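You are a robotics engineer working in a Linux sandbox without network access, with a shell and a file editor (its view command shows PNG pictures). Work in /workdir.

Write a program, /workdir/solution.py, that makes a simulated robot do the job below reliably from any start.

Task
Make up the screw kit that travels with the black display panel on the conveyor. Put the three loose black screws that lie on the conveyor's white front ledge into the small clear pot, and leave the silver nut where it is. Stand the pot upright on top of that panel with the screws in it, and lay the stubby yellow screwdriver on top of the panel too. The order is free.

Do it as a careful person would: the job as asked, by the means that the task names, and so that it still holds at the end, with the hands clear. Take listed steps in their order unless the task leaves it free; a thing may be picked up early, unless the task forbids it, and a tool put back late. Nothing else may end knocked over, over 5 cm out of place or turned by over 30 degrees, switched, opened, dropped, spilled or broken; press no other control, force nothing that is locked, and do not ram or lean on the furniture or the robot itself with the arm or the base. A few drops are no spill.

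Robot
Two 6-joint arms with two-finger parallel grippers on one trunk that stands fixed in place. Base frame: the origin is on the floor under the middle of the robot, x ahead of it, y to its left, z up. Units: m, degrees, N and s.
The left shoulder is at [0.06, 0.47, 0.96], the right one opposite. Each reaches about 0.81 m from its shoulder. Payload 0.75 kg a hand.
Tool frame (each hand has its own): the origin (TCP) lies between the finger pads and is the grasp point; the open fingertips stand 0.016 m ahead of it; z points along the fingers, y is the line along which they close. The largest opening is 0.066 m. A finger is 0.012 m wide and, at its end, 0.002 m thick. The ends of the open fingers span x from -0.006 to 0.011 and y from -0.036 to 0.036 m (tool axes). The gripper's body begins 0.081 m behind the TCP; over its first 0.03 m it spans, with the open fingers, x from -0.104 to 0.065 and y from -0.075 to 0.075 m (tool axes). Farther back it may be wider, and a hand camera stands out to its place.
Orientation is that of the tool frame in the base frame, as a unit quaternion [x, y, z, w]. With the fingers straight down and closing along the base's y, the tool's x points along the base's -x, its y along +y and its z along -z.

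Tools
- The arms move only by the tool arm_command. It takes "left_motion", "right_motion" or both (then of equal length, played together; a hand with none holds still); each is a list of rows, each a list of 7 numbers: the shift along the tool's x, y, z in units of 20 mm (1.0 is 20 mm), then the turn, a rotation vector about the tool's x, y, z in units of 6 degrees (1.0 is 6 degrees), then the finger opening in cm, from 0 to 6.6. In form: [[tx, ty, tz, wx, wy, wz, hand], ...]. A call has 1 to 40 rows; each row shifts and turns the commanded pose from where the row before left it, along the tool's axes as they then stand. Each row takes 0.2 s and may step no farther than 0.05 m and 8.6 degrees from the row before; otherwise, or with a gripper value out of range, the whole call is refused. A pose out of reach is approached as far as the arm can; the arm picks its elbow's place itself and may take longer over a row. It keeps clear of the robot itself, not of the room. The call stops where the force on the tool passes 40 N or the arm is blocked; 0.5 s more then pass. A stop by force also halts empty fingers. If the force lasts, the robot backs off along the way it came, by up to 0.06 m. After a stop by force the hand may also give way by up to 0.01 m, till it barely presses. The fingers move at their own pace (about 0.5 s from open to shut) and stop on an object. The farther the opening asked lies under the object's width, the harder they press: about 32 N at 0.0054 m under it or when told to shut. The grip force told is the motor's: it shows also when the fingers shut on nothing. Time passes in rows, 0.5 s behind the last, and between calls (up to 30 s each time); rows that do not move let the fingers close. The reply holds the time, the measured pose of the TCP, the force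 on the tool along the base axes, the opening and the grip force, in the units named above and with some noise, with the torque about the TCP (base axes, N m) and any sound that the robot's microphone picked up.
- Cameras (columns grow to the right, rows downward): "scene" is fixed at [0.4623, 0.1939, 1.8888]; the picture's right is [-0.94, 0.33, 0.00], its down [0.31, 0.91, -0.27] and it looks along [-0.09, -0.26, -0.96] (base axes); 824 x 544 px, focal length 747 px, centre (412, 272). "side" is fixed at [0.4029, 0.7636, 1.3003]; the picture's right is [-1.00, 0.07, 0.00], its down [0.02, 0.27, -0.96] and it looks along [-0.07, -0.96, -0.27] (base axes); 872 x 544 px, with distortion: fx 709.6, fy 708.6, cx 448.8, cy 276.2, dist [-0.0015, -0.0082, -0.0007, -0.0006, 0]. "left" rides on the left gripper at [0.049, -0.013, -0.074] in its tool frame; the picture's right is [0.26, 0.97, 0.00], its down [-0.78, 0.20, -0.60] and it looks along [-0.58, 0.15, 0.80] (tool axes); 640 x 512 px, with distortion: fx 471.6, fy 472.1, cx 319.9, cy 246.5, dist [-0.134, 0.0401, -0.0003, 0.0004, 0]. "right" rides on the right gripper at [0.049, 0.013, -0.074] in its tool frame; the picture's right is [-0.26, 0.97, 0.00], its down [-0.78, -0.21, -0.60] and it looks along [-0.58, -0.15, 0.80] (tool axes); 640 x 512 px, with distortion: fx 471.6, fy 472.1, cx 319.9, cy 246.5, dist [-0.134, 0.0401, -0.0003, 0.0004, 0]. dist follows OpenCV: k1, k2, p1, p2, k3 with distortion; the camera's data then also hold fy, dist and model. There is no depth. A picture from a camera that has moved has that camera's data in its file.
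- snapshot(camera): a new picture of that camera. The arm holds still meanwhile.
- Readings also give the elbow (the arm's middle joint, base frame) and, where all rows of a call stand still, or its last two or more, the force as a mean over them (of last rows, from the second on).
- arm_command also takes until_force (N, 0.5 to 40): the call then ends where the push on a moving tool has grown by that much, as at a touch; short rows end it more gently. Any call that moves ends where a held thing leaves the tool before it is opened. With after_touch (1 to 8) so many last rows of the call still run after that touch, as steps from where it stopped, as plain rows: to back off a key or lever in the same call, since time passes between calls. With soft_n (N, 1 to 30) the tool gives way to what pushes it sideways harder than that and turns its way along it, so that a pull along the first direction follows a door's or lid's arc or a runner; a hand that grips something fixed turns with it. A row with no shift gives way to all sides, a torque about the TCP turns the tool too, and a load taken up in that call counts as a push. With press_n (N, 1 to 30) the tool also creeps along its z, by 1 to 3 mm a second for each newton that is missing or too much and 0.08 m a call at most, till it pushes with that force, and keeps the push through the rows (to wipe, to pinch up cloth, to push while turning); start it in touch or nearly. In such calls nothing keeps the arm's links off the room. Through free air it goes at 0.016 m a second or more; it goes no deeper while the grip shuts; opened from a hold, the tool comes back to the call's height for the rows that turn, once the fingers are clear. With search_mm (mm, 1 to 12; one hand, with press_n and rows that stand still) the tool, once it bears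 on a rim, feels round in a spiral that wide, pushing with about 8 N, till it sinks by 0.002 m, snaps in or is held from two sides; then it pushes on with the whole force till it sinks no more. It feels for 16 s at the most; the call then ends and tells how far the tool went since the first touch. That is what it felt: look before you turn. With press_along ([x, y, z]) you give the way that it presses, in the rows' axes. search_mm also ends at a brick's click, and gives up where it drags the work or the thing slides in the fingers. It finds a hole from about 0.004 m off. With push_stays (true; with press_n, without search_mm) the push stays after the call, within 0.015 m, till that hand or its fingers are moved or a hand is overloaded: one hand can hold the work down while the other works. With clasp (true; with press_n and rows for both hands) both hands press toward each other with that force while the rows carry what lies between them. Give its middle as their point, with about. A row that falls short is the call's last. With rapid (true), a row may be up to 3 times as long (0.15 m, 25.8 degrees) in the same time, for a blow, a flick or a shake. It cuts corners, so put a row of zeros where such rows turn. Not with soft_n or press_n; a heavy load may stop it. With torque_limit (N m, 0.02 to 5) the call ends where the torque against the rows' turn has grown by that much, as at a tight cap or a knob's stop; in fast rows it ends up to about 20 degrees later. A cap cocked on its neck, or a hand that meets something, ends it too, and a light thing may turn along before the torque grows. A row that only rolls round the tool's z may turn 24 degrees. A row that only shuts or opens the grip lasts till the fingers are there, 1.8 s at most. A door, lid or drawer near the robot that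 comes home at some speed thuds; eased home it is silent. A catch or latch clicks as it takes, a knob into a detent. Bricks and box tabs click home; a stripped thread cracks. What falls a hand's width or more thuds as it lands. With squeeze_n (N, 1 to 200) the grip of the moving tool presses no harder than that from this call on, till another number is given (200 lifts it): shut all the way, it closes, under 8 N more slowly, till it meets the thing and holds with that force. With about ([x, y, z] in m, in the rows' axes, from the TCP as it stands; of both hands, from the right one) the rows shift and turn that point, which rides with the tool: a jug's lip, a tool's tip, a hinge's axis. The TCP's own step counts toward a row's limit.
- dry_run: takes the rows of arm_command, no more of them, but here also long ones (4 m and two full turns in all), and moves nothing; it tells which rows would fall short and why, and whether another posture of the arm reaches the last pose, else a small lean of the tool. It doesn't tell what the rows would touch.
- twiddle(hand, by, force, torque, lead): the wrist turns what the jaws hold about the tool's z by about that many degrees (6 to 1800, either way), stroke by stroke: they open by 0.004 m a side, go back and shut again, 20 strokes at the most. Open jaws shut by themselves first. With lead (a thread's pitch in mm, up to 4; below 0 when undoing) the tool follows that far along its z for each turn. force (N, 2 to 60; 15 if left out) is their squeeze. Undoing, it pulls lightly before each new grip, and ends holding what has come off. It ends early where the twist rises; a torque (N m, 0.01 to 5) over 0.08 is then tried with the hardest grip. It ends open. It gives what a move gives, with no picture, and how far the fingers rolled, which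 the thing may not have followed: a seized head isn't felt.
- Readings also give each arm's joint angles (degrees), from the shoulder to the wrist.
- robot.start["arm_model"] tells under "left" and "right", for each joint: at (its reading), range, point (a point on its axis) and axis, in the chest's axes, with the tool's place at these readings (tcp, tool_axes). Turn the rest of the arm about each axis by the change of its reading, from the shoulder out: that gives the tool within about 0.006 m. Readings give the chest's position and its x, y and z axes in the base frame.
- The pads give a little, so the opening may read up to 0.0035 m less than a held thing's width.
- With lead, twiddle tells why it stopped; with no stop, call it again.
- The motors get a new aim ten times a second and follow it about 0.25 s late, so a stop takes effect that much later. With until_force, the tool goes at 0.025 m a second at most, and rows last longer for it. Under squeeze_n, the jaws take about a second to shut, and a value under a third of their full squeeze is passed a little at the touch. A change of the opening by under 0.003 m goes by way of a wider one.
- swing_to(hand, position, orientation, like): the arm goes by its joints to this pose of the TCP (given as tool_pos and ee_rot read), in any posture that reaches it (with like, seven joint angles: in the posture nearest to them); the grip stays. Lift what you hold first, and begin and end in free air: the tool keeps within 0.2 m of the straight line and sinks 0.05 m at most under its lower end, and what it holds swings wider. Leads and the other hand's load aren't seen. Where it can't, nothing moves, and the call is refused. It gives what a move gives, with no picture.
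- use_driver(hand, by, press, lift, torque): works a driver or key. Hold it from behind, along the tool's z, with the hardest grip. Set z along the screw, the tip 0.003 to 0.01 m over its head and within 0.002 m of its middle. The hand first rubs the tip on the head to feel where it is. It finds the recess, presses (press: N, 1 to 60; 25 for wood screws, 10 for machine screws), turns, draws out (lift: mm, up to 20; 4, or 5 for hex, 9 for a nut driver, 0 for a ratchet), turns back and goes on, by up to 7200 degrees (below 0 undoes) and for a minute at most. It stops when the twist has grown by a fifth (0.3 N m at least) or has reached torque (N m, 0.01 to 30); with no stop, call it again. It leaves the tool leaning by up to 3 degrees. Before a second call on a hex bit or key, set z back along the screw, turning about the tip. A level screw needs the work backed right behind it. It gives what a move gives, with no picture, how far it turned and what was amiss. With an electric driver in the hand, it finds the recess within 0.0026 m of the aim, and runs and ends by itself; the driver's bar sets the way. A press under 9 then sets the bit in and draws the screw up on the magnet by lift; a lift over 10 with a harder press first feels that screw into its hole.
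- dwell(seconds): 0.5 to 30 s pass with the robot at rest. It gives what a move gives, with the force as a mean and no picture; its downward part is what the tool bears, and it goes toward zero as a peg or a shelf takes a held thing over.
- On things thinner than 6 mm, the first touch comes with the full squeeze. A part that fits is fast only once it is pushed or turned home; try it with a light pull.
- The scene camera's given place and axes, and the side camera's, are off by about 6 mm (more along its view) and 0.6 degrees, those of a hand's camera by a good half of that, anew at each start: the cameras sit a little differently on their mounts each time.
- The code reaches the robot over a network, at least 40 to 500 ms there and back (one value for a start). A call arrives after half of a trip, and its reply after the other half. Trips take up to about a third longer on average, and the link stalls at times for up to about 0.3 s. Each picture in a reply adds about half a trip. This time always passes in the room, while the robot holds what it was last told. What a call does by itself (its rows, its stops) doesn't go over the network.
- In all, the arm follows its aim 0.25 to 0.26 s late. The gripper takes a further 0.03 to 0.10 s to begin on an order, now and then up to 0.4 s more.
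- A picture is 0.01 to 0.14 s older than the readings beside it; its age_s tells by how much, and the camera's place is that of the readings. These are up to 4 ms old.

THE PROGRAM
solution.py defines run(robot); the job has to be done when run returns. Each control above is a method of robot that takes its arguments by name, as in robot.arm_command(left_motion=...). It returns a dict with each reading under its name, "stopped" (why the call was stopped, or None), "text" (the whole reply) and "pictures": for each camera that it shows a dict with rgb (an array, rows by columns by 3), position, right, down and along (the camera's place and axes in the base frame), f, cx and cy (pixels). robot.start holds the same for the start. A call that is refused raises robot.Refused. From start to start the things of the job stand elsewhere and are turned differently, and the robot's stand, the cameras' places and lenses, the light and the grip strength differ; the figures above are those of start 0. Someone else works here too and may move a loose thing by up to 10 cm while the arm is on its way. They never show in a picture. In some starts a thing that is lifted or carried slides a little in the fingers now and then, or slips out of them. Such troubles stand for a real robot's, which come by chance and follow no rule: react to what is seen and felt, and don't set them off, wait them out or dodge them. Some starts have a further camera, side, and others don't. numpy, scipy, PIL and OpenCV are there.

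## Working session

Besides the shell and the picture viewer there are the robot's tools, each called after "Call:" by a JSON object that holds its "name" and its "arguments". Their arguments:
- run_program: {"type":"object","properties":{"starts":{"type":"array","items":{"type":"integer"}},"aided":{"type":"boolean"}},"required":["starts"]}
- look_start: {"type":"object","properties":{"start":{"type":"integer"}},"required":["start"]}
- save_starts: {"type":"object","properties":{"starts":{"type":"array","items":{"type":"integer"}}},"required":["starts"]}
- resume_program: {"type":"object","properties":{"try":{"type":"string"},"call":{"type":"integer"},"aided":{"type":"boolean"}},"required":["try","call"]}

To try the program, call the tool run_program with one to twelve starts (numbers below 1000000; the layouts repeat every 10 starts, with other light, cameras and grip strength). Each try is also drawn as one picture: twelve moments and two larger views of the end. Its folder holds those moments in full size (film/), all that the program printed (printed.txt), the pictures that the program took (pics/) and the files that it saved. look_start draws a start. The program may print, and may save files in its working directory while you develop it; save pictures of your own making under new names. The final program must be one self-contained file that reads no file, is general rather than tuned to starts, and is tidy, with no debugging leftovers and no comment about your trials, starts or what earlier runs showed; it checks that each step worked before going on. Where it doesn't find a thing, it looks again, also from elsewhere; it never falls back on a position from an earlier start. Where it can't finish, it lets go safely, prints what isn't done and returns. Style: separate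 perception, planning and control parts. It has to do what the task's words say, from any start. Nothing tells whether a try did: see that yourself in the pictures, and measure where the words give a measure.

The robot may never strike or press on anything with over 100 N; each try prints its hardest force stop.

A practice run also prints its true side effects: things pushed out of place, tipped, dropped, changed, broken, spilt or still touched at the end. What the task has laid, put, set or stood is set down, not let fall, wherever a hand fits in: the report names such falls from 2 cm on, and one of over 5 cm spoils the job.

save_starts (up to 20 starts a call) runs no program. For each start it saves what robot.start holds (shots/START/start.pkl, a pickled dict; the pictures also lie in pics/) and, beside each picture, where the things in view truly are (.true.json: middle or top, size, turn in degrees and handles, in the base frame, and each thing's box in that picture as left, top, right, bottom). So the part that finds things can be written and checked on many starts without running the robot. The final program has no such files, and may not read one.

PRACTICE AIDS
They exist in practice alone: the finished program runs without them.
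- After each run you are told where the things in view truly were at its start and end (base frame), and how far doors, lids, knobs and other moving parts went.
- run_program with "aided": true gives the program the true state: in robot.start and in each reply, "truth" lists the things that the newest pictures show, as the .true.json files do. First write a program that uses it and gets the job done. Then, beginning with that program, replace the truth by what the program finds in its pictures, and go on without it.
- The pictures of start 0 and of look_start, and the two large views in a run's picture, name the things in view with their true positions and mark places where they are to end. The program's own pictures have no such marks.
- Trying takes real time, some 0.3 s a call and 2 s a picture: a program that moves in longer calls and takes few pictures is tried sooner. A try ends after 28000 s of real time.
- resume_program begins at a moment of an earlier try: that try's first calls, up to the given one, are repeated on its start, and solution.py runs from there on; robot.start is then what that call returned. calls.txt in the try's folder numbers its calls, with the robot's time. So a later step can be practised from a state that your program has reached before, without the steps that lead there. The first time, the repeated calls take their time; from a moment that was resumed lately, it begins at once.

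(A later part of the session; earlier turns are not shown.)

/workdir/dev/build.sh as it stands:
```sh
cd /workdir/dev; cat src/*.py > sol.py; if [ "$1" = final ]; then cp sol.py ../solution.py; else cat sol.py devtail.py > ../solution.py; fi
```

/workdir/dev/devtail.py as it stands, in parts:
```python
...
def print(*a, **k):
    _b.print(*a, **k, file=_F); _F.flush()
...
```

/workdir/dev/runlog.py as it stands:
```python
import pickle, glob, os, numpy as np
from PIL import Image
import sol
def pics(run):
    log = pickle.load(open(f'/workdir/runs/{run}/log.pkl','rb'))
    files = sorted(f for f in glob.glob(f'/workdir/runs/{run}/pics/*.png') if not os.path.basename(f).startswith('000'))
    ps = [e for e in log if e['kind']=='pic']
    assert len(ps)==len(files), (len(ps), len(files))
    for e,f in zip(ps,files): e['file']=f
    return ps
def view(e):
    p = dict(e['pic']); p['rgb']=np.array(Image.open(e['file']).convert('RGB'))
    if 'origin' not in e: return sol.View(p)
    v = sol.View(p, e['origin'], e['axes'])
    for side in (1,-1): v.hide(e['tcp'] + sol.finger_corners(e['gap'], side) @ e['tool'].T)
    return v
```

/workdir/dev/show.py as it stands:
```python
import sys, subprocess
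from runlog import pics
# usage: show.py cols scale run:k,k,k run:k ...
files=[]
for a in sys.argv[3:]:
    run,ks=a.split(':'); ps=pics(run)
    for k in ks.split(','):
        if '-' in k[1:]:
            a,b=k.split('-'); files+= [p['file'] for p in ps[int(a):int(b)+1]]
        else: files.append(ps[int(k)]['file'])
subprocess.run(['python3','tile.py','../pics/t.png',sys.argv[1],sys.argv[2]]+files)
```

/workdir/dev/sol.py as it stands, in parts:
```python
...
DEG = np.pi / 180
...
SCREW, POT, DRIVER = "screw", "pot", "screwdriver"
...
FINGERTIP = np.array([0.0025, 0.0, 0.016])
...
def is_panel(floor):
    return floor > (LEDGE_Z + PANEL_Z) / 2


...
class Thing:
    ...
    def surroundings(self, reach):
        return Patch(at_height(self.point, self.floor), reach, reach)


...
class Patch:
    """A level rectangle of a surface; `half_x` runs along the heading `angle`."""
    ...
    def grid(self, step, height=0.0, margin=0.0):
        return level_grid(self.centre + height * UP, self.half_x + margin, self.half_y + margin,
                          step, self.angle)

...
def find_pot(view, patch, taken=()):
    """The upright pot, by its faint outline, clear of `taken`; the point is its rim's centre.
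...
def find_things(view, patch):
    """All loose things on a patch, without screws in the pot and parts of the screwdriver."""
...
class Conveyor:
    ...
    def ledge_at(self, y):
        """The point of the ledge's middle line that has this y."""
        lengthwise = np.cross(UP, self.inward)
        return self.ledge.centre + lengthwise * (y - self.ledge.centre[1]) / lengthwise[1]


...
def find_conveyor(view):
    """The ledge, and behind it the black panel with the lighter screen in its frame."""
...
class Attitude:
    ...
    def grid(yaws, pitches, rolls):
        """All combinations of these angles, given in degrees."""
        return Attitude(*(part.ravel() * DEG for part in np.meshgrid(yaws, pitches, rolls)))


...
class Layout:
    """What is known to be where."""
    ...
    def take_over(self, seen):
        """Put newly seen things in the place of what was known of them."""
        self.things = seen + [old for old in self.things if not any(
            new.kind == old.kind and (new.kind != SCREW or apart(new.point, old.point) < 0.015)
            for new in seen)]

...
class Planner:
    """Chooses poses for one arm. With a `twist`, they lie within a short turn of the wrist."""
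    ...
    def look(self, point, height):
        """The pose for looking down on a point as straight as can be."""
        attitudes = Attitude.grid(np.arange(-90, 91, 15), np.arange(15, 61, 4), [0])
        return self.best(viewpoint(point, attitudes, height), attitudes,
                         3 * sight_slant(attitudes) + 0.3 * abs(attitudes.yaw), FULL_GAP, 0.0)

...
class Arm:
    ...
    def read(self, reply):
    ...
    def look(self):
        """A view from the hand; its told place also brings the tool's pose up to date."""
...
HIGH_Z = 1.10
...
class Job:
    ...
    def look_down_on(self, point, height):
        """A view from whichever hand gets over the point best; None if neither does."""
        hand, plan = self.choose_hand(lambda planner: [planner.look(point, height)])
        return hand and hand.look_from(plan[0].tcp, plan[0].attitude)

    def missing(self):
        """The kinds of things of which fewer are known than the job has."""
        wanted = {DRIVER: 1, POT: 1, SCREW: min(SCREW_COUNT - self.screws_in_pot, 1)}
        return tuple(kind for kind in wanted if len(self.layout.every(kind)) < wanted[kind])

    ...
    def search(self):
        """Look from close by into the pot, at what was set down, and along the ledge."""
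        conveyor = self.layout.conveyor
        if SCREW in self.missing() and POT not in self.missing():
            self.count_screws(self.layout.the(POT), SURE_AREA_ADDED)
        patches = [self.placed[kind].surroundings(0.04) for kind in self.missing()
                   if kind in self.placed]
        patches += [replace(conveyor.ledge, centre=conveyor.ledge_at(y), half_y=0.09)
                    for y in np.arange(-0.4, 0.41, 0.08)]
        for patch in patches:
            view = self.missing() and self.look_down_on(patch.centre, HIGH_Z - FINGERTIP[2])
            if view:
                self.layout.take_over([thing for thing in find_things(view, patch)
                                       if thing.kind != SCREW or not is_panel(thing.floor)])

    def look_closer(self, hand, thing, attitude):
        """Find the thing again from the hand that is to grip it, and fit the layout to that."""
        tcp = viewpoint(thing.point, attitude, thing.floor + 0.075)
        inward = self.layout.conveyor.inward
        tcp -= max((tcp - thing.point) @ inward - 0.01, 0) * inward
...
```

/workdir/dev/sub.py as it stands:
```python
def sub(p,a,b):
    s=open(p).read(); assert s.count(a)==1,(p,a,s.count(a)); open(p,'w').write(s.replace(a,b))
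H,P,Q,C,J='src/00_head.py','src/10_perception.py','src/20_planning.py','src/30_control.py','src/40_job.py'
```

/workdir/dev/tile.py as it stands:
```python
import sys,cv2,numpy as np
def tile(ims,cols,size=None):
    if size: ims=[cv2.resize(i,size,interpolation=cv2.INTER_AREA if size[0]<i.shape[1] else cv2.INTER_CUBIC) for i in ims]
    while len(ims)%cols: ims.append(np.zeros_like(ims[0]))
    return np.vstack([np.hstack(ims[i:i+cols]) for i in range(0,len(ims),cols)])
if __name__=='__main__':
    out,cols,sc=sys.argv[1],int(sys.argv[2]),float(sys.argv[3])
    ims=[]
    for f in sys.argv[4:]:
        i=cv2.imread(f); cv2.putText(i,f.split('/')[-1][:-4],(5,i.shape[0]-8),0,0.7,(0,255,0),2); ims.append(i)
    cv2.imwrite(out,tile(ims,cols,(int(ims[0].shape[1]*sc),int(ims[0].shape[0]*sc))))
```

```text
truly, at the start (base frame, m): black screw middle [0.373, -0.078, 0.903], turned -90.0 degrees; small pot middle [0.363, 0.006, 0.915], turned 40.0 degrees; black screw middle [0.373, 0.058, 0.903], turned -90.0 degrees; black screw middle [0.353, 0.132, 0.903], turned -90.0 degrees; display panel middle [0.562, 0.069, 1.011], turned -90.0 degrees; stubby screwdriver middle [0.339, 0.258, 0.916], turned -151.0 degrees; front panel screw middle [0.492, 0.024, 1.022], turned to 1440.0 degrees (shut 0.0, open 1440.0); conveyor roller middle [0.441, -0.456, 0.881], turned to -0.0 degrees (shut 0.0, open 360.0); conveyor roller middle [0.441, -0.506, 0.881], turned to -0.0 degrees (shut 0.0, open 360.0); conveyor roller middle [0.441, -0.405, 0.881], turned to 0.0 degrees (shut 0.0, open 360.0); conveyor roller middle [0.441, -0.557, 0.881], turned to -0.0 degrees (shut 0.0, open 360.0); steel nut middle [0.363, 0.37, 0.903], turned -90.0 degrees; conveyor roller middle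 [0.441, 0.205, 0.881], turned to 0.0 degrees (shut 0.0, open 360.0); conveyor roller middle [0.441, -0.354, 0.881], turned to 0.0 degrees (shut 0.0, open 360.0); conveyor roller middle [0.441, 0.154, 0.881], turned to 0.0 degrees (shut 0.0, open 360.0); conveyor roller middle [0.441, 0.256, 0.881], turned to 0.0 degrees (shut 0.0, open 360.0)
truly, at the end (base frame, m): black screw middle [0.535, 0.134, 1.027], turned -17.0 degrees; small pot middle [0.54, 0.132, 1.035], turned 71.0 degrees; black screw middle [0.537, 0.133, 1.033], turned -99.0 degrees; black screw middle [0.543, 0.136, 1.03], turned -142.0 degrees; display panel middle [0.562, 0.069, 1.011], turned -90.0 degrees; stubby screwdriver middle [0.536, 0.226, 1.036], turned -170.0 degrees; steel nut middle [0.363, 0.37, 0.903], turned -90.0 degrees; conveyor roller middle [0.441, -0.456, 0.881], turned to -0.0 degrees (shut 0.0, open 360.0); conveyor roller middle [0.441, -0.506, 0.881], turned to -0.0 degrees (shut 0.0, open 360.0); conveyor roller middle [0.441, 0.459, 0.881], turned to 0.0 degrees (shut 0.0, open 360.0); conveyor roller middle [0.441, 0.51, 0.881], turned to 0.0 degrees (shut 0.0, open 360.0); conveyor roller middle [0.441, -0.405, 0.881], turned to 0.0 degrees (shut 0.0, open 360.0); conveyor roller middle [0.441, 0.408, 0.881], turned to 0.0 degrees (shut 0.0, open 360.0); conveyor roller middle [0.441, -0.557, 0.881], turned to -0.0 degrees (shut 0.0, open 360.0); conveyor roller middle [0.441, 0.56, 0.881], turned to 0.0 degrees (shut 0.0, open 360.0); conveyor roller middle [0.441, 0.357, 0.881], turned to 0.0 degrees (shut 0.0, open 360.0)
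truly, parts that move: front panel screw turns from 0 (shut) to 1440 (open) degrees: 1440 at the start, 1440 to 1440 on the way, 1440 at the end; conveyor roller turns from 0 (shut) to 360 (open) degrees: -0 at the start, -0 to -0 on the way, -0 at the end; conveyor roller turns from 0 (shut) to 360 (open) degrees: -0 at the start, -0 to -0 on the way, -0 at the end; conveyor roller turns from 0 (shut) to 360 (open) degrees: 0 at the start, 0 to 0 on the way, 0 at the end; conveyor roller turns from 0 (shut) to 360 (open) degrees: -0 at the start, -0 to -0 on the way, -0 at the end; conveyor roller turns from 0 (shut) to 360 (open) degrees: 0 at the start, 0 to 0 on the way, -0 at the end; conveyor roller turns from 0 (shut) to 360 (open) degrees: 0 at the start, 0 to 0 on the way, 0 at the end; conveyor roller turns from 0 (shut) to 360 (open) degrees: 0 at the start, -0.1 to 0 on the way, -0.1 at the end
Done: the pot with the screws and the screwdriver are on the panel

start 176: the program ran to its end; ended at 392 s after 213 calls; force stops 0; side effects: none; picture: runs/027_start176/film.png
truly, at the start (base frame, m): black screw middle [0.373, -0.178, 0.903], turned -90.0 degrees; small pot middle [0.374, -0.108, 0.915], turned -23.0 degrees; black screw middle [0.373, -0.042, 0.903], turned -90.0 degrees; black screw middle [0.353, 0.032, 0.903], turned -90.0 degrees; display panel middle [0.562, -0.031, 1.011], turned -90.0 degrees; stubby screwdriver middle [0.354, 0.101, 0.916], turned 138.0 degrees; front panel screw middle [0.492, -0.076, 1.022], turned to 1440.0 degrees (shut 0.0, open 1440.0); steel nut middle [0.363, 0.27, 0.903], turned -90.0 degrees; conveyor roller middle [0.441, 0.105, 0.881], turned to 0.0 degrees (shut 0.0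, open 360.0); conveyor roller middle [0.441, 0.054, 0.881], turned to 0.0 degrees (shut 0.0, open 360.0); conveyor roller middle [0.441, 0.156, 0.881], turned to 0.0 degrees (shut 0.0, open 360.0); conveyor roller middle [0.441, -0.149, 0.881], turned to 0.0 degrees (shut 0.0, open 360.0); conveyor roller middle [0.441, -0.098, 0.881], turned to 0.0 degrees (shut 0.0, open 360.0); conveyor roller middle [0.441, -0.2, 0.881], turned to 0.0 degrees (shut 0.0, open 360.0); conveyor roller middle [0.441, 0.206, 0.881], turned to 0.0 degrees (shut 0.0, open 360.0); conveyor roller middle [0.441, -0.048, 0.881], turned to 0.0 degrees (shut 0.0, open 360.0)
truly, at the end (base frame, m): black screw middle [0.543, 0.077, 1.027], turned -85.0 degrees; small pot middle [0.542, 0.072, 1.035], turned -9.0 degrees; black screw middle [0.54, 0.071, 1.031], turned -75.0 degrees; black screw middle [0.543, 0.066, 1.027], turned -61.0 degrees; display panel middle [0.562, -0.03, 1.011], turned -90.0 degrees; stubby screwdriver middle [0.556, 0.141, 1.036], turned 164.0 degrees; conveyor roller middle [0.441, -0.454, 0.881], turned to 0.0 degrees (shut 0.0, open 360.0); conveyor roller middle [0.441, -0.505, 0.881], turned to 0.0 degrees (shut 0.0, open 360.0); conveyor roller middle [0.441, -0.403, 0.881], turned to 0.0 degrees (shut 0.0, open 360.0); conveyor roller middle [0.441, -0.556, 0.881], turned to -0.0 degrees (shut 0.0, open 360.0); steel nut middle [0.363, 0.27, 0.903], turned -90.0 degrees; conveyor roller middle [0.441, -0.352, 0.881], turned to 0.0 degrees (shut 0.0, open 360.0); conveyor roller middle [0.441, 0.613, 0.881], turned to 0.0 degrees (shut 0.0, open 360.0); conveyor roller middle [0.441, 0.664, 0.881], turned to 0.0 degrees (shut 0.0, open 360.0); start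 button middle [0.269, 0.76, 0.896], slid to -0.0 (shut 0.0, open 0.003); conveyor roller middle [0.441, -0.251, 0.881], turned to 0.0 degrees (shut 0.0, open 360.0)
truly, parts that move: front panel screw turns from 0 (shut) to 1440 (open) degrees: 1440 at the start, 1440 to 1440 on the way, 1440 at the end; conveyor roller turns from 0 (shut) to 360 (open) degrees: 0 at the start, 0 to 0.7 on the way, 0.5 at the end; conveyor roller turns from 0 (shut) to 360 (open) degrees: 0 at the start, -2.6 to 0.7 on the way, -2.6 at the end; conveyor roller turns from 0 (shut) to 360 (open) degrees: 0 at the start, 0 to 0 on the way, 0 at the end; conveyor roller turns from 0 (shut) to 360 (open) degrees: 0 at the start, 0 to 0.5 on the way, 0.5 at the end; conveyor roller turns from 0 (shut) to 360 (open) degrees: 0 at the start, -2.6 to 0.6 on the way, -2.6 at the end; conveyor roller turns from 0 (shut) to 360 (open) degrees: 0 at the start, 0 to 0.5 on the way, 0.5 at the end; conveyor roller turns from 0 (shut) to 360 (open) degrees: 0 at the start, 0 to 0 on the way, 0 at the end
Done: the pot with the screws and the screwdriver are on the panel

start 177: the program ran to its end; ended at 284 s after 189 calls; force stops 0; side effects: none; picture: runs/027_start177/film.png
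truly, at the start (base frame, m): black screw middle [0.323, -0.128, 0.903], turned -90.0 degrees; small pot middle [0.301, -0.051, 0.915], turned 133.0 degrees; black screw middle [0.323, 0.008, 0.903], turned -90.0 degrees; black screw middle [0.303, 0.082, 0.903], turned -90.0 degrees; display panel middle [0.512, 0.019, 1.011], turned -90.0 degrees; stubby screwdriver middle [0.295, 0.247, 0.916], turned 48.0 degrees; front panel screw middle [0.442, -0.026, 1.022], turned to 1440.0 degrees (shut 0.0, open 1440.0); conveyor roller middle [0.391, -0.455, 0.881], turned to 0.0 degrees (shut 0.0, open 360.0); conveyor roller middle [0.391, -0.506, 0.881], turned to -0.0 degrees (shut 0.0, open 360.0); conveyor roller middle [0.391, -0.404, 0.881], turned to 0.0 degrees (shut 0.0, open 360.0); conveyor roller middle [0.391, -0.556, 0.881], turned to -0.0 degrees (shut 0.0, open 360.0); conveyor roller middle [0.391, -0.353, 0.881], turned to 0.0 degrees (shut 0.0, open 360.0); conveyor roller middle [0.391, 0.104, 0.881], turned to 0.0 degrees (shut 0.0, open 360.0); conveyor roller middle [0.391, 0.155, 0.881], turned to 0.0 degrees (shut 0.0, open 360.0); conveyor roller middle [0.391, 0.053, 0.881], turned to 0.0 degrees (shut 0.0, open 360.0); conveyor roller middle [0.391, -0.607, 0.881], turned to -0.0 degrees (shut 0.0, open 360.0)
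truly, at the end (base frame, m): black screw middle [0.49, 0.084, 1.027], turned -61.0 degrees; small pot middle [0.492, 0.079, 1.035], turned 180.0 degrees; black screw middle [0.494, 0.072, 1.033], turned -83.0 degrees; black screw middle [0.493, 0.082, 1.031], turned -137.0 degrees; display panel middle [0.512, 0.019, 1.011], turned -90.0 degrees; stubby screwdriver middle [0.503, 0.176, 1.036], turned 3.0 degrees; conveyor roller middle [0.391, -0.455, 0.881], turned to 0.0 degrees (shut 0.0, open 360.0); conveyor roller middle [0.391, -0.506, 0.881], turned to -0.0 degrees (shut 0.0, open 360.0); steel nut middle [0.313, 0.32, 0.903], turned -90.0 degrees; conveyor roller middle [0.391, -0.404, 0.881], turned to 0.0 degrees (shut 0.0, open 360.0); conveyor roller middle [0.391, 0.46, 0.881], turned to 0.0 degrees (shut 0.0, open 360.0); conveyor roller middle [0.391, 0.51, 0.881], turned to 0.0 degrees (shut 0.0, open 360.0); conveyor roller middle [0.391, -0.556, 0.881], turned to -0.0 degrees (shut 0.0, open 360.0); conveyor roller middle [0.391, 0.409, 0.881], turned to 0.0 degrees (shut 0.0, open 360.0); conveyor roller middle [0.391, 0.561, 0.881], turned to 0.0 degrees (shut 0.0, open 360.0); conveyor roller middle [0.391, -0.353, 0.881], turned to 0.0 degrees (shut 0.0, open 360.0)
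truly, parts that move: front panel screw turns from 0 (shut) to 1440 (open) degrees: 1440 at the start, 1440 to 1440 on the way, 1440 at the end; conveyor roller turns from 0 (shut) to 360 (open) degrees: 0 at the start, 0 to 0 on the way, 0 at the end; conveyor roller turns from 0 (shut) to 360 (open) degrees: -0 at the start, -0 to -0 on the way, -0 at the end; conveyor roller turns from 0 (shut) to 360 (open) degrees: 0 at the start, 0 to 0 on the way, 0 at the end; conveyor roller turns from 0 (shut) to 360 (open) degrees: -0 at the start, -0 to -0 on the way, -0 at the end; conveyor roller turns from 0 (shut) to 360 (open) degrees: 0 at the start, 0 to 0 on the way, 0 at the end; conveyor roller turns from 0 (shut) to 360 (open) degrees: 0 at the start, -0.1 to 0 on the way, -0.1 at the end; conveyor roller turns from 0 (shut) to 360 (open) degrees: 0 at the start, 0 to 0 on the way, 0 at the end
Done: the pot with the screws and the screwdriver are on the panel
```

```bash
cd /workdir/dev; grep -n "map_scene\|pic .* scene" ../runs/027_start152/trace.txt | cut -c1-220; grep -n -A14 "pic .* scene" ../runs/027_start152/trace.txt | tail -15 | cut -c1-200; python3 - <<'E'
from runlog import *
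ps=pics('027_start152'); print([i for i,p in enumerate(ps) if p['cam']=='scene'], len(ps))
E
```

```text
3:#  pic 0 scene
4:> map_scene () -> None (screwdriver[0.314  0.2676 0.9165]@-146/f0.9000, pot[ 0.3182 -0.035   0.93  ]@0/f0.9000, screw[0.2901 0.1236 0.9035]@167/f0.9000, screw[0.3078 0.0496 0.9035]@-12/f0.9000, screw[ 0.3068 -0.0863  0
42:#  pic 6 scene
43:> map_scene () -> None (screwdriver[0.501  0.2227 1.0375]@-162/f1.0210, pot[ 0.3183 -0.035   0.93  ]@0/f0.9000, screw[0.2901 0.1236 0.9035]@167/f0.9000, screw[0.3078 0.0496 0.9035]@-12/f0.9000, screw[ 0.3068 -0.0863  
85:#  pic 14 scene
86:> map_scene () -> None (screwdriver[0.501  0.2227 1.0375]@-162/f1.0210, pot[ 0.3191 -0.0337  0.93  ]@0/f0.9000, screw[0.2902 0.1236 0.9035]@167/f0.9000, screw[ 0.3068 -0.0863  0.9035]@12/f0.9000)
130:#  pic 23 scene
131:> map_scene () -> None (screwdriver[0.501  0.2227 1.0375]@-162/f1.0210, pot[ 0.3209 -0.0284  0.93  ]@0/f0.9000, screw[ 0.3068 -0.0863  0.9035]@12/f0.9000)
215:#  pic 41 scene
216:> map_scene () -> None (screwdriver[0.501  0.2227 1.0375]@-162/f1.0210, pot[ 0.3202 -0.0278  0.93  ]@0/f0.9000)
247:#  pic 44 scene
248:> map_scene () -> None (pot[0.4753 0.1179 1.051 ]@0/f1.0210)
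247:#  pic 44 scene
248-> map_scene () -> None (pot[0.4753 0.1179 1.051 ]@0/f1.0210)
249-> choose_hand (.) -> (left, ([0.00 att[ 0. 27.  0.] [0.506  0.2235 1.0971]])) 
250-~  l t=372.5 to [0.506  0.2235 1.0971] by [ 251.7 -246.6   -7.1] err [-1.3  1.2  7.8] F [-16.   10.5  -8.9] gap 0.0659
251-#  pic 45 left
252-~  l t=378.4 to [0.2599 0.4698 1.1   ] by [-244.2  244.    -5.1] err [ 1.3  2.5 -1.1] F [10.6 -1.9  6.9] gap 0.0659
253-> choose_hand (.) -> (right, ([0.06 att[ 0. 31.  0.] [ 0.2743 -0.4     1.0964]])) 
254-~  r t=383.5 to [ 0.2743 -0.4     1.0964] by [18.3 72.  -7.8] err [-0.9  1.9  0.2] F [4.1 7.5 7.5] gap 0.0659
255-#  pic 46 right
256-> choose_hand (.) -> (right, ([0.00 att[ 0. 27.  0.] [ 0.2888 -0.32    1.0971]])) 
257-~  r t=387.1 to [ 0.2888 -0.32    1.0971] by [16.  79.2  0.9] err [-2.2 -1.9  0.7] F [-2.9 -8.  -8.2] gap 0.0659
258-#  pic 47 right
259-> choose_hand (.) -> (right, ([0.00 att[ 0. 27.  0.] [ 0.2895 -0.24    1.0971]])) 
260-~  r t=390.8 to [ 0.2895 -0.24    1.0971] by [ 3.3 83.  -0.3] err [ 1.   0.9 -0.8] F [-3.7 -9.  -7.9] gap 0.0659
261-#  pic 48 right
[0, 6, 14, 23, 41, 44] 57
```

```bash
cd /workdir/dev; python3 show.py 2 0.9 027_start152:41,44,45,43; sed -n 130,216p ../runs/027_start152/trace.txt | cut -c1-170
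```

```text
#  pic 23 scene
> map_scene () -> None (screwdriver[0.501  0.2227 1.0375]@-162/f1.0210, pot[ 0.3209 -0.0284  0.93  ]@0/f0.9000, screw[ 0.3068 -0.0863  0.9035]@12/f0.9000)
~  r t=207.4 to [ 0.2659 -0.4699  0.985 ] by [   6.9    0.5 -115.9] err [-1.9  0.6 -1.8] F [-0.4  1.8  5.6] gap 0.0659
#  pic 24 right
~  r t=212.5 to [ 0.2656 -0.4999  0.985 ] by [  1.8 -30.5   2.2] err [ 1.5 -2.1  0.7] F [-7.4  3.7 -2.2] gap 0.0659
#  pic 25 right
~  r t=216.8 to [ 0.2509 -0.4996  1.1   ] by [-16.6   2.6 113.9] err [ 1.3 -0.1 -2. ] F [ 0.9 -2.  -7.7] gap 0.0659
~  r t=221.2 to [ 0.2599 -0.4702  1.1   ] by [ 7.7 29.5  2. ] err [-0.1  1.2 -0.2] F [-6.3  1.5 -7.2] gap 0.0659
> choose_hand (.) -> (right, ([0.56 att[12. 12.  4.] [ 0.3052 -0.0877  0.9168]], [0.44 att[ 0. 12.  0.] [ 0.3166 -0.0284  0.9381]])) 
~  r t=226.5 to [ 0.3168 -0.0889  0.9901] by [  56.9  380.1 -109.8] err [ 0.  -2.3 -4.4] F [ -7.2 -12.1  -2.2] gap 0.0659
#  pic 26 right
> look_closer (right, screw[ 0.3068 -0.0863  0.9035]@12/f0.9000, att[12. 12.  4.]) -> screw[ 0.3113 -0.0712  0.9035]@8/f0.9000 (pot[ 0.3259 -0.0125  0.93  ]@0/f0.9000, sc
~  r t=230.9 to [ 0.3096 -0.0725  0.9628] by [ -6.5  19.7 -23.1] err [0.  0.4 1.6] F [ -4.6 -10.5  -0.8] gap 0.04
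#  pic 27 right
> see (right) -> screw[ 0.3119 -0.0736  0.9035]@9/f0.9000 
~  r t=233.6 to [ 0.3101 -0.0748  0.9288] by [  1.2  -1.7 -35.9] err [-1.6  0.7 -3.1] F [0.8 1.9 6.2] gap 0.0281
~  r t=235.1 to [ 0.3101 -0.0748  0.9288] by [ 1.6 -0.7  3.1] err [1.1 1.6 2.3] F [-6.2 -8.6 -4.9] gap 0.0281
~  r t=236.7 to [ 0.3101 -0.0748  0.9288] by [-1.1 -1.6 -2.3] err [ 0.6 -0.7 -0.9] F [ 5.7 10.5  1.6] gap 0.0281
#  pic 28 right
> see (right) -> screw[ 0.3143 -0.0766  0.9035]@9/f0.9000 
~  r t=238.9 to [ 0.3126 -0.0778  0.9288] by [ 2.5 -1.   1.2] err [ 0.4  0.4 -1.9] F [2.9 6.4 0.2] gap 0.0281
#  pic 29 right
> see (right) -> screw[ 0.3143 -0.0767  0.9035]@9/f0.9000 
~  r t=241.2 to [ 0.3125 -0.078   0.9208] by [ 0.   1.1 -5.8] err [-2.   0.4  0.3] F [1.3 1.9 5.9] gap 0.02
~    touch_down tcp [ 0.3103 -0.077   0.9186] F [-0.4 -1.2  4.9] gap 0.02
~    touch_down tcp [ 0.3107 -0.0766  0.9173] F [1.1 1.8 5.7] gap 0.02
~    touch_down tcp [ 0.3106 -0.0765  0.9168] F [ 2.5  6.3 13.7] gap 0.0196
~    touch_down tcp [ 0.3106 -0.0765  0.9168] F [ 3.   6.9 13.8] gap 0.0196
~    touch_down tcp [ 0.3106 -0.0765  0.9168] F [-0.9 -2.4  8.7] gap 0.0196
#  pic 30 right
> see (right) -> screw[ 0.315  -0.0776  0.9035]@8/f0.9000 
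~  r t=249.2 to [ 0.3133 -0.0789  0.9288] by [ 3.3 -1.1 12.1] err [-1.4 -1.3 -9.2] F [-1.4  0.4 -8.7] gap 0.0278
~  r t=250.7 to [ 0.3133 -0.0789  0.9288] by [1.4 1.3 9.2] err [ 0.  -0.5  0.5] F [ 0.3  1.  -9. ] gap 0.0278
#  pic 31 right
> see (right) -> screw[ 0.3144 -0.0764  0.9035]@9/f0.9000 
~  r t=253.0 to [ 0.3127 -0.0777  0.9288] by [-0.3  3.1 -0.4] err [-0.9 -0.5 -0.1] F [ -6.5 -12.5  -0.6] gap 0.0278
#  pic 32 right
> see (right) -> screw[ 0.3141 -0.0765  0.9035]@8/f0.9000 
~  r t=255.5 to [ 0.3123 -0.0777  0.9208] by [ 1.1  1.5 -8. ] err [-2.4  1.   0.1] F [1.5 0.8 6.1] gap 0.0196
~    touch_down tcp [ 0.3102 -0.0766  0.9184] F [0.8 2.3 6. ] gap 0.0196
~    touch_down tcp [ 0.3103 -0.0763  0.9174] F [1.  1.3 5.6] gap 0.0196
~    touch_down tcp [ 0.3104 -0.0761  0.9172] F [ 1.   1.4 11.5] gap 0.0192
~    touch_down tcp [ 0.3104 -0.0759  0.9171] F [ 2.5  3.7 16.2] gap 0.0189
~    touch_down tcp [ 0.3104 -0.076   0.9171] F [ 1.7  5.4 12.2] gap 0.0189
#  pic 33 right
> see (right) -> screw[ 0.3151 -0.0775  0.9038]@8/f0.9003 
~  r t=263.4 to [ 0.3134 -0.0788  0.9291] by [ 3.6 -1.4 12.3] err [0.6 0.6 0.5] F [-0.6  1.7 -8. ] gap 0.0281
#  pic 34 right
> see (right) -> screw[ 0.3143 -0.0759  0.9038]@8/f0.9003 
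~  r t=265.7 to [ 0.3125 -0.0772  0.9291] by [-1.1  1.8 -1. ] err [-0.4  1.4  1. ] F [0.5 0.1 6.1] gap 0.0281
~  r t=267.3 to [ 0.3125 -0.0772  0.9291] by [ 0.4 -1.4 -1. ] err [1.3 1.3 1. ] F [ 8.5 16.9 -0.6] gap 0.0281
~  r t=268.9 to [ 0.3125 -0.0772  0.9291] by [-1.3 -1.3 -1. ] err [-0.  -0.9  0.2] F [ 9.7 14.9 -0.8] gap 0.0281
#  pic 35 right
> see (right) -> screw[ 0.3142 -0.0762  0.9038]@8/f0.9003 
~  r t=271.3 to [ 0.3124 -0.0775  0.9211] by [ 0.9  1.8 -8.1] err [-0.8  0.1 -1.1] F [-1.3 -6.2  1.6] gap 0.02
~    touch_down tcp [ 0.3113 -0.0775  0.9178] F [-1.9 -6.5  2.7] gap 0.02
~    touch_down tcp [ 0.3112 -0.0772  0.9171] F [ 0.3 -1.7  5.4] gap 0.02
~    touch_down tcp [ 0.3112 -0.077   0.917 ] F [ 1.5  1.4 11.8] gap 0.0196
~    touch_down tcp [ 0.3112 -0.0769  0.917 ] F [-0.1 -2.6  6.1] gap 0.0196
#  pic 36 right
> see (right) -> screw[ 0.315  -0.0773  0.9037]@8/f0.9002 
~    set_fingers tcp [ 0.311  -0.0761  0.9171] F [1.7 1.1 7.7] gap 0.0037
> grip (screw[ 0.3113 -0.0712  0.9035]@8/f0.9000, att[ 8. 12.  4.]) -> screw[ 0.315  -0.0773  0.9037]@8/f0.9002 
> take (screw[ 0.3068 -0.0863  0.9035]@12/f0.9000, None) -> (right, screw[ 0.315  -0.0773  0.9037]@8/f0.9002, [0.60 att[ 8. 12.  4.] [ 0.311  -0.0761  0.9171]], [0.42 att
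~  r t=279.9 to [ 0.311  -0.0761  0.9651] by [ 0.  0. 48.] err [-0.6 -0.7 -3.1] F [ 0.5 -0.3 -8.7] gap 0.0033
~  r t=281.5 to [ 0.311  -0.0761  0.9651] by [0.6 0.7 3.1] err [-0.4 -0.2 -1. ] F [ 1.3  0.5 -8.1] gap 0.0033
~  r t=283.4 to [ 0.3021 -0.0125  0.9653] by [-8.5 63.8  1.2] err [-0.2 -0.8 -0.8] F [ -6.1 -18.7  -2.9] gap 0.0037
#  pic 37 right
> see (right) -> pot[ 0.3239 -0.0189  0.9302]@0/f0.9002 
~  r t=286.7 to [ 0.3196 -0.0189  0.9563] by [18.8 -4.5 -8.2] err [ 0.8 -1.1  0.5] F [ -9.  -16.6  -3.7] gap 0.0033
#  pic 38 right
> see (right) -> pot[ 0.3255 -0.0187  0.9302]@0/f0.9002 
~  r t=289.8 to [ 0.3212 -0.0187  0.9563] by [ 1.   2.7 -0.2] err [ 0.1 -1.  -0.4] F [ -7.2 -14.   -1.7] gap 0.0033
#  pic 39 right
> see (right) -> pot[ 0.3253 -0.0184  0.9302]@0/f0.9002 
~  r t=293.3 to [ 0.322  -0.0184  0.9393] by [  1.3   2.2 -16.5] err [ 0.3 -0.5 -1.4] F [0.6 2.6 5.5] gap 0.0033
~    set_fingers tcp [ 0.3223 -0.0186  0.9364] F [1.2 3.8 5.3] gap 0.0092
~    set_fingers tcp [ 0.3221 -0.019   0.9351] F [2.  3.9 4.8] gap 0.0
~  r t=298.8 to [ 0.3221 -0.019   0.9751] by [ 0.  0. 40.] err [0.4 2.  0.6] F [ 0.3  0.4 -8.6] gap 0.0
> choose_hand (.) -> (right, ([0.00 att[ 0. 27.  0.] [ 0.316  -0.0184  0.9833]])) 
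~  r t=300.8 to [ 0.316  -0.0184  0.9833] by [-6.5 -1.4  7.6] err [-1.5  1.   4.9] F [ 7.4 20.7  2.4] gap 0.0659
#  pic 40 right
> count_screws (job n=3 A=213) -> None 
~  r t=304.5 to [ 0.2942 -0.054   1.1   ] by [-19.9 -35.4 112. ] err [ 0.3  0.4 -0.1] F [ 1.1  0.1 -7.6] gap 0.0659
~  r t=308.4 to [ 0.2599 -0.4702  1.1   ] by [ -34.6 -416.6    0.1] err [-3.7 -1.9  4.4] F [9.4 1.2 5.6] gap 0.0659
#  pic 41 scene
> map_scene () -> None (screwdriver[0.501  0.2227 1.0375]@-162/f1.0210, pot[ 0.3202 -0.0278  0.93  ]@0/f0.9000)
```

View /workdir/pics/t.png

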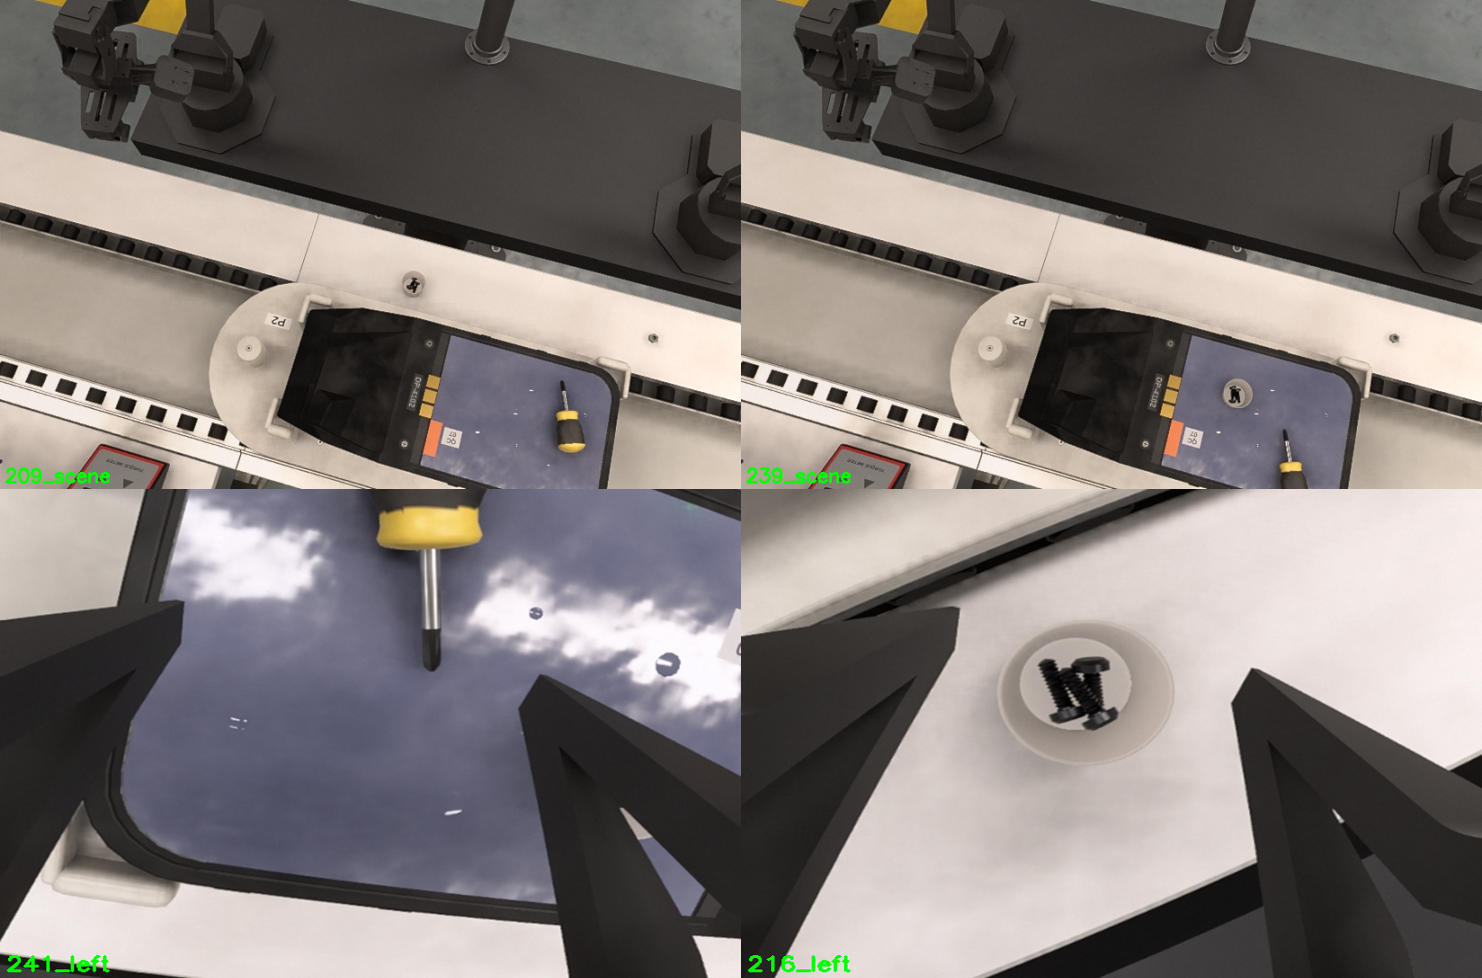

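```bash
cd /workdir/dev; cat ../runs/0{19,20,22,23,26,27}_*/trace.txt | grep "^Setback\|^Not done" | sed 's/row [0-9]*/row N/; s/[0-9]* mm//' | sort | uniq -c | sort -rn
cat > h7.py <<'E'
import glob,collections
c=collections.Counter()
for f in sorted(glob.glob('/workdir/runs/02*/trace.txt')):
    L=open(f).read().split('\n'); n=0
    for i,l in enumerate(L):
        if l.startswith('> look_closer') or l.startswith('Setback'): n=0
        if l.startswith('#  pic') and 'touch_down' in L[i-1]: n+=1
        if l.startswith('> grip (screw['): c[n]+=1
print(c)
E
python3 h7.py
```

```text
     42 Setback: a pose is out of reach
     19 Setback: the screw is not seen where it was
      9 Setback: the screwdriver is not seen where it was
      7 Setback: the left arm was stopped in row N (left hand): the held thing left the tool; the commanded pose is now the measured one
      4 Setback: the screwdriver is not held: the gap is 
      3 Setback: the screw is not held: the gap is 
      3 Setback: the right arm was stopped in row N (right hand): the held thing left the tool; the commanded pose is now the measured one
      2 Not done: the pot is not on the panel; only 1 of 3 screws were seen in the pot
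      1 Setback: the screwdriver is not seen where it was set down
      1 Setback: the screw is still between the fingers
      1 Setback: the right arm was stopped in row N (right hand): the force on the tool passed its limit at 40 N (the readings are from after the stop); the commanded pose is now the measured one
      1 Setback: the fingertips do not come down beside the screw
      1 Not done: the screwdriver is not on the panel
      1 Not done: the pot is not on the panel; only 2 of 3 screws were seen in the pot
Counter({1: 164, 2: 7, 3: 2})
```

```bash
cd /workdir/dev; grep -l "out of reach" ../runs/0{19,20,22,23,26,27}_*/trace.txt; cat > ed2.py <<'E'
from sub import *
sub(J,'''        """Look from close by into the pot, at what was set down, and along the ledge."""
''','''        """Look from close by into the pot, at what was set down, and over ledge and screen."""
''')
sub(J,'''        patches = [self.placed[kind].surroundings(0.04) for kind in self.missing()
                   if kind in self.placed]
        patches += [replace(conveyor.ledge, centre=conveyor.ledge_at(y), half_y=0.09)
                    for y in np.arange(-0.4, 0.41, 0.08)]
        for patch in patches:
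            view = self.missing() and self.look_down_on(patch.centre, HIGH_Z - FINGERTIP[2])
            if view:
                self.layout.take_over([thing for thing in find_things(view, patch)
                                       if thing.kind != SCREW or not is_panel(thing.floor)])
''','''        patches = [self.placed[kind].surroundings(0.04) for kind in self.missing()
                   if kind in self.placed]
        patches += [replace(conveyor.ledge, centre=conveyor.ledge_at(y), half_y=0.09)
                    for y in np.arange(-0.4, 0.41, 0.08)]
        patches += [Patch(spot, 0.04, 0.04)
                    for spot in conveyor.screen.grid(0.06, margin=-0.05).reshape(-1, 3)]
        for patch in patches:
            wanted = [kind for kind in self.missing()
                      if kind in self.placed or not is_panel(patch.centre[2])]
            view = wanted and self.look_down_on(patch.centre, HIGH_Z - FINGERTIP[2])
            if view:
                self.layout.take_over([thing for thing in find_things(view, patch)
                                       if thing.kind in wanted])
''')
E
python3 ed2.py && sh build.sh; cat > h8.py <<'E'
from runlog import *
from sol import *
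for run in ('027_start152','027_start176','027_start175'):
    ps=pics(run); v=view([p for p in ps if p['cam']=='scene'][-1]); c=find_conveyor(v)
    L=Layout(c,find_pot(v,c.screen))
    for spot in c.screen.grid(0.06,margin=-0.05).reshape(-1,3):
        out=[]
        for y in (0.47,-0.47):
            ch=Planner(np.array([0.06,y,0.96]),L).look(spot,HIGH_Z-0.016)
            out.append((round(ch.cost,2),(ch.attitude.angles/DEG).round().tolist(),ch.tcp.round(3).tolist()))
        print(run,spot.round(3),out)
E
python3 h8.py
```

```text
../runs/022_start140/trace.txt
027_start152 [0.439 0.097 1.021] [(np.float64(0.06), [0.0, 31.0, 0.0], [0.424, 0.097, 1.096]), (np.float64(1.72), [75.0, 51.0, 0.0], [0.428, 0.057, 1.092])]
027_start152 [0.439 0.157 1.021] [(np.float64(0.0), [0.0, 27.0, 0.0], [0.43, 0.157, 1.097]), (np.float64(2.52), [45.0, 59.0, 0.0], [0.401, 0.119, 1.09])]
027_start152 [0.44  0.217 1.021] [(np.float64(0.0), [0.0, 27.0, 0.0], [0.431, 0.217, 1.097]), (np.float64(inf), [-90.0, 15.0, 0.0], [0.44, 0.21, 1.099])]
027_start152 [0.499 0.097 1.021] [(np.float64(0.3), [-15.0, 31.0, 0.0], [0.485, 0.101, 1.096]), (np.float64(2.38), [30.0, 59.0, 0.0], [0.452, 0.07, 1.09])]
027_start152 [0.499 0.157 1.021] [(np.float64(0.0), [0.0, 27.0, 0.0], [0.49, 0.157, 1.097]), (np.float64(inf), [-90.0, 15.0, 0.0], [0.499, 0.15, 1.099])]
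027_start152 [0.5   0.217 1.021] [(np.float64(0.0), [0.0, 27.0, 0.0], [0.491, 0.217, 1.097]), (np.float64(inf), [-90.0, 15.0, 0.0], [0.5, 0.21, 1.099])]
027_start152 [0.559 0.096 1.021] [(np.float64(0.88), [-15.0, 43.0, 0.0], [0.529, 0.104, 1.094]), (np.float64(inf), [-90.0, 15.0, 0.0], [0.559, 0.089, 1.099])]
027_start152 [0.559 0.156 1.021] [(np.float64(0.58), [0.0, 39.0, 0.0], [0.534, 0.156, 1.095]), (np.float64(inf), [-90.0, 15.0, 0.0], [0.559, 0.149, 1.099])]
027_start152 [0.56  0.216 1.021] [(np.float64(0.06), [0.0, 31.0, 0.0], [0.545, 0.216, 1.096]), (np.float64(inf), [-90.0, 15.0, 0.0], [0.56, 0.209, 1.099])]
027_start176 [0.5   0.008 1.021] [(np.float64(1.09), [-30.0, 43.0, 0.0], [0.474, 0.023, 1.094]), (np.float64(1.17), [30.0, 47.0, 0.0], [0.469, -0.01, 1.093])]
027_start176 [0.5   0.068 1.021] [(np.float64(0.66), [-15.0, 39.0, 0.0], [0.476, 0.074, 1.095]), (np.float64(1.72), [30.0, 55.0, 0.0], [0.459, 0.044, 1.091])]
027_start176 [0.5   0.128 1.021] [(np.float64(0.14), [0.0, 31.0, 0.0], [0.486, 0.128, 1.096]), (np.float64(2.98), [45.0, 59.0, 0.0], [0.462, 0.09, 1.09])]
027_start176 [0.56  0.008 1.021] [(np.float64(1.54), [-60.0, 51.0, 0.0], [0.539, 0.044, 1.092]), (np.float64(1.72), [30.0, 51.0, 0.0], [0.524, -0.013, 1.092])]
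027_start176 [0.56  0.068 1.021] [(np.float64(1.09), [-15.0, 47.0, 0.0], [0.525, 0.077, 1.093]), (np.float64(2.66), [30.0, 59.0, 0.0], [0.513, 0.041, 1.09])]
027_start176 [0.56  0.128 1.021] [(np.float64(0.7), [-15.0, 39.0, 0.0], [0.536, 0.134, 1.095]), (np.float64(inf), [-90.0, 15.0, 0.0], [0.56, 0.121, 1.099])]
027_start176 [0.62  0.008 1.021] [(np.float64(2.34), [-30.0, 59.0, 0.0], [0.573, 0.035, 1.09]), (np.float64(3.25), [15.0, 59.0, 0.0], [0.568, -0.006, 1.09])]
027_start176 [0.62  0.068 1.021] [(np.float64(1.65), [-15.0, 55.0, 0.0], [0.574, 0.08, 1.091]), (np.float64(inf), [-90.0, 15.0, 0.0], [0.62, 0.061, 1.099])]
027_start176 [0.62  0.128 1.021] [(np.float64(1.13), [-15.0, 47.0, 0.0], [0.585, 0.137, 1.093]), (np.float64(inf), [-90.0, 15.0, 0.0], [0.62, 0.121, 1.099])]
027_start175 [0.515 0.107 1.021] [(np.float64(0.44), [-15.0, 35.0, 0.0], [0.496, 0.112, 1.096]), (np.float64(2.76), [60.0, 59.0, 0.0], [0.488, 0.06, 1.09])]
027_start175 [0.515 0.167 1.021] [(np.float64(0.06), [0.0, 31.0, 0.0], [0.501, 0.167, 1.096]), (np.float64(inf), [-90.0, 15.0, 0.0], [0.515, 0.16, 1.099])]
027_start175 [0.516 0.227 1.021] [(np.float64(0.0), [0.0, 27.0, 0.0], [0.507, 0.227, 1.097]), (np.float64(inf), [-90.0, 15.0, 0.0], [0.516, 0.22, 1.099])]
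027_start175 [0.575 0.106 1.021] [(np.float64(0.88), [-15.0, 43.0, 0.0], [0.546, 0.114, 1.094]), (np.float64(inf), [-90.0, 15.0, 0.0], [0.575, 0.099, 1.099])]
027_start175 [0.575 0.166 1.021] [(np.float64(0.58), [0.0, 39.0, 0.0], [0.55, 0.166, 1.095]), (np.float64(inf), [-90.0, 15.0, 0.0], [0.575, 0.159, 1.099])]
027_start175 [0.576 0.226 1.021] [(np.float64(0.06), [0.0, 31.0, 0.0], [0.562, 0.226, 1.096]), (np.float64(inf), [-90.0, 15.0, 0.0], [0.576, 0.219, 1.099])]
027_start175 [0.635 0.106 1.021] [(np.float64(1.31), [-15.0, 51.0, 0.0], [0.595, 0.117, 1.092]), (np.float64(inf), [-90.0, 15.0, 0.0], [0.635, 0.099, 1.099])]
027_start175 [0.635 0.166 1.021] [(np.float64(1.23), [0.0, 51.0, 0.0], [0.594, 0.166, 1.092]), (np.float64(inf), [-90.0, 15.0, 0.0], [0.635, 0.159, 1.099])]
027_start175 [0.636 0.226 1.021] [(np.float64(0.8), [0.0, 43.0, 0.0], [0.606, 0.226, 1.094]), (np.float64(inf), [-90.0, 15.0, 0.0], [0.636, 0.219, 1.099])]
```

```bash
cd /workdir/dev; python3 - <<'E'
from sub import *
sub(J,"if kind in self.placed or not is_panel(patch.centre[2])]","if kind != SCREW or not is_panel(patch.centre[2])]")
E
sh build.sh; grep -n -B5 -A9 "Setback" ../runs/027_start170/trace.txt | cut -c1-230
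```

```text
24-~  l t=49.9 to [0.3734 0.1943 0.9175] by [ -0.7   1.3 -36.1] err [ 2.3 -0.8  1.2] F [ 0.7 -2.1  6.6] gap 0.0541
25-~    set_fingers tcp [0.3762 0.1938 0.918 ] F [ 0.2 -0.5  5.6] gap 0.035
26-> grip (screwdriver[0.3733 0.1979 0.9165]@-147/f0.9000, att[33. 36.  0.]) -> screwdriver[0.3766 0.1964 0.9165]@-147/f0.9000 
27-> take (screwdriver[0.3838 0.1735 0.9165]@-148/f0.9000, patch[0.5689 0.1283 1.021 ]) -> (left, screwdriver[0.3766 0.1964 0.9165]@-147/f0.9000, [1.07 att[33. 36.  0.] [0.3762 0.1938 0.918 ]], [3.25 att[348.  36.   0.] [0.5546 0.
28-#  TEXT 54.3 ['stopped in row 4 (left hand): the held thing left the tool; the commanded pose is now the measured one']
29:Setback: the left arm was stopped in row 4 (left hand): the held thing left the tool; the commanded pose is now the measured one
30-~  l t=56.5 to [0.3458 0.2198 1.1   ] by [-29.9  26.1 135.2] err [0.7 2.7 4.5] F [ 2.   0.  -8.3] gap 0.0
31-~  l t=59.5 to [0.26 0.47 1.1 ] by [-86.5 247.5  -4.5] err [-2.1  1.4  2.7] F [ 9.9 -0.5  5.9] gap 0.0657
32-#  pic 6 scene
33-> map_scene () -> None (screwdriver[0.3824 0.1746 0.9165]@-143/f0.9000, pot[ 0.357  -0.0979  0.93  ]@0/f0.9000, screw[0.3597 0.0277 0.9035]@168/f0.9000, screw[ 0.3791 -0.0467  0.9035]@-12/f0.9000, screw[ 0.3804 -0.1833  0.9035]
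34-> choose_hand (.) -> (left, ([1.44 att[37. 42.  0.] [0.3799 0.1728 0.9162]], [3.42 att[352.  42.   0.] [0.5658 0.1287 1.0372]])) 
35-~  l t=68.1 to [0.3602 0.1577 0.9852] by [ 102.5 -313.6 -117.5] err [-0.9 -3.   1.6] F [-7.6 13.9 -1.2] gap 0.0657
36-#  pic 7 left
37-> look_closer (left, screwdriver[0.3824 0.1746 0.9165]@-143/f0.9000, att[37. 42.  0.]) -> screwdriver[0.3705 0.1985 0.9165]@-141/f0.9000 (screwdriver[0.3705 0.1985 0.9165]@-141/f0.9000, pot[ 0.3451 -0.0741  0.93  ]@0/f0.9000, s
38-~  l t=72.4 to [0.3675 0.1961 0.9535] by [  7.7  44.2 -33.4] err [ -3.6  -4.1 -10.3] F [  8.7 -16.1  -2. ] gap 0.0538
```

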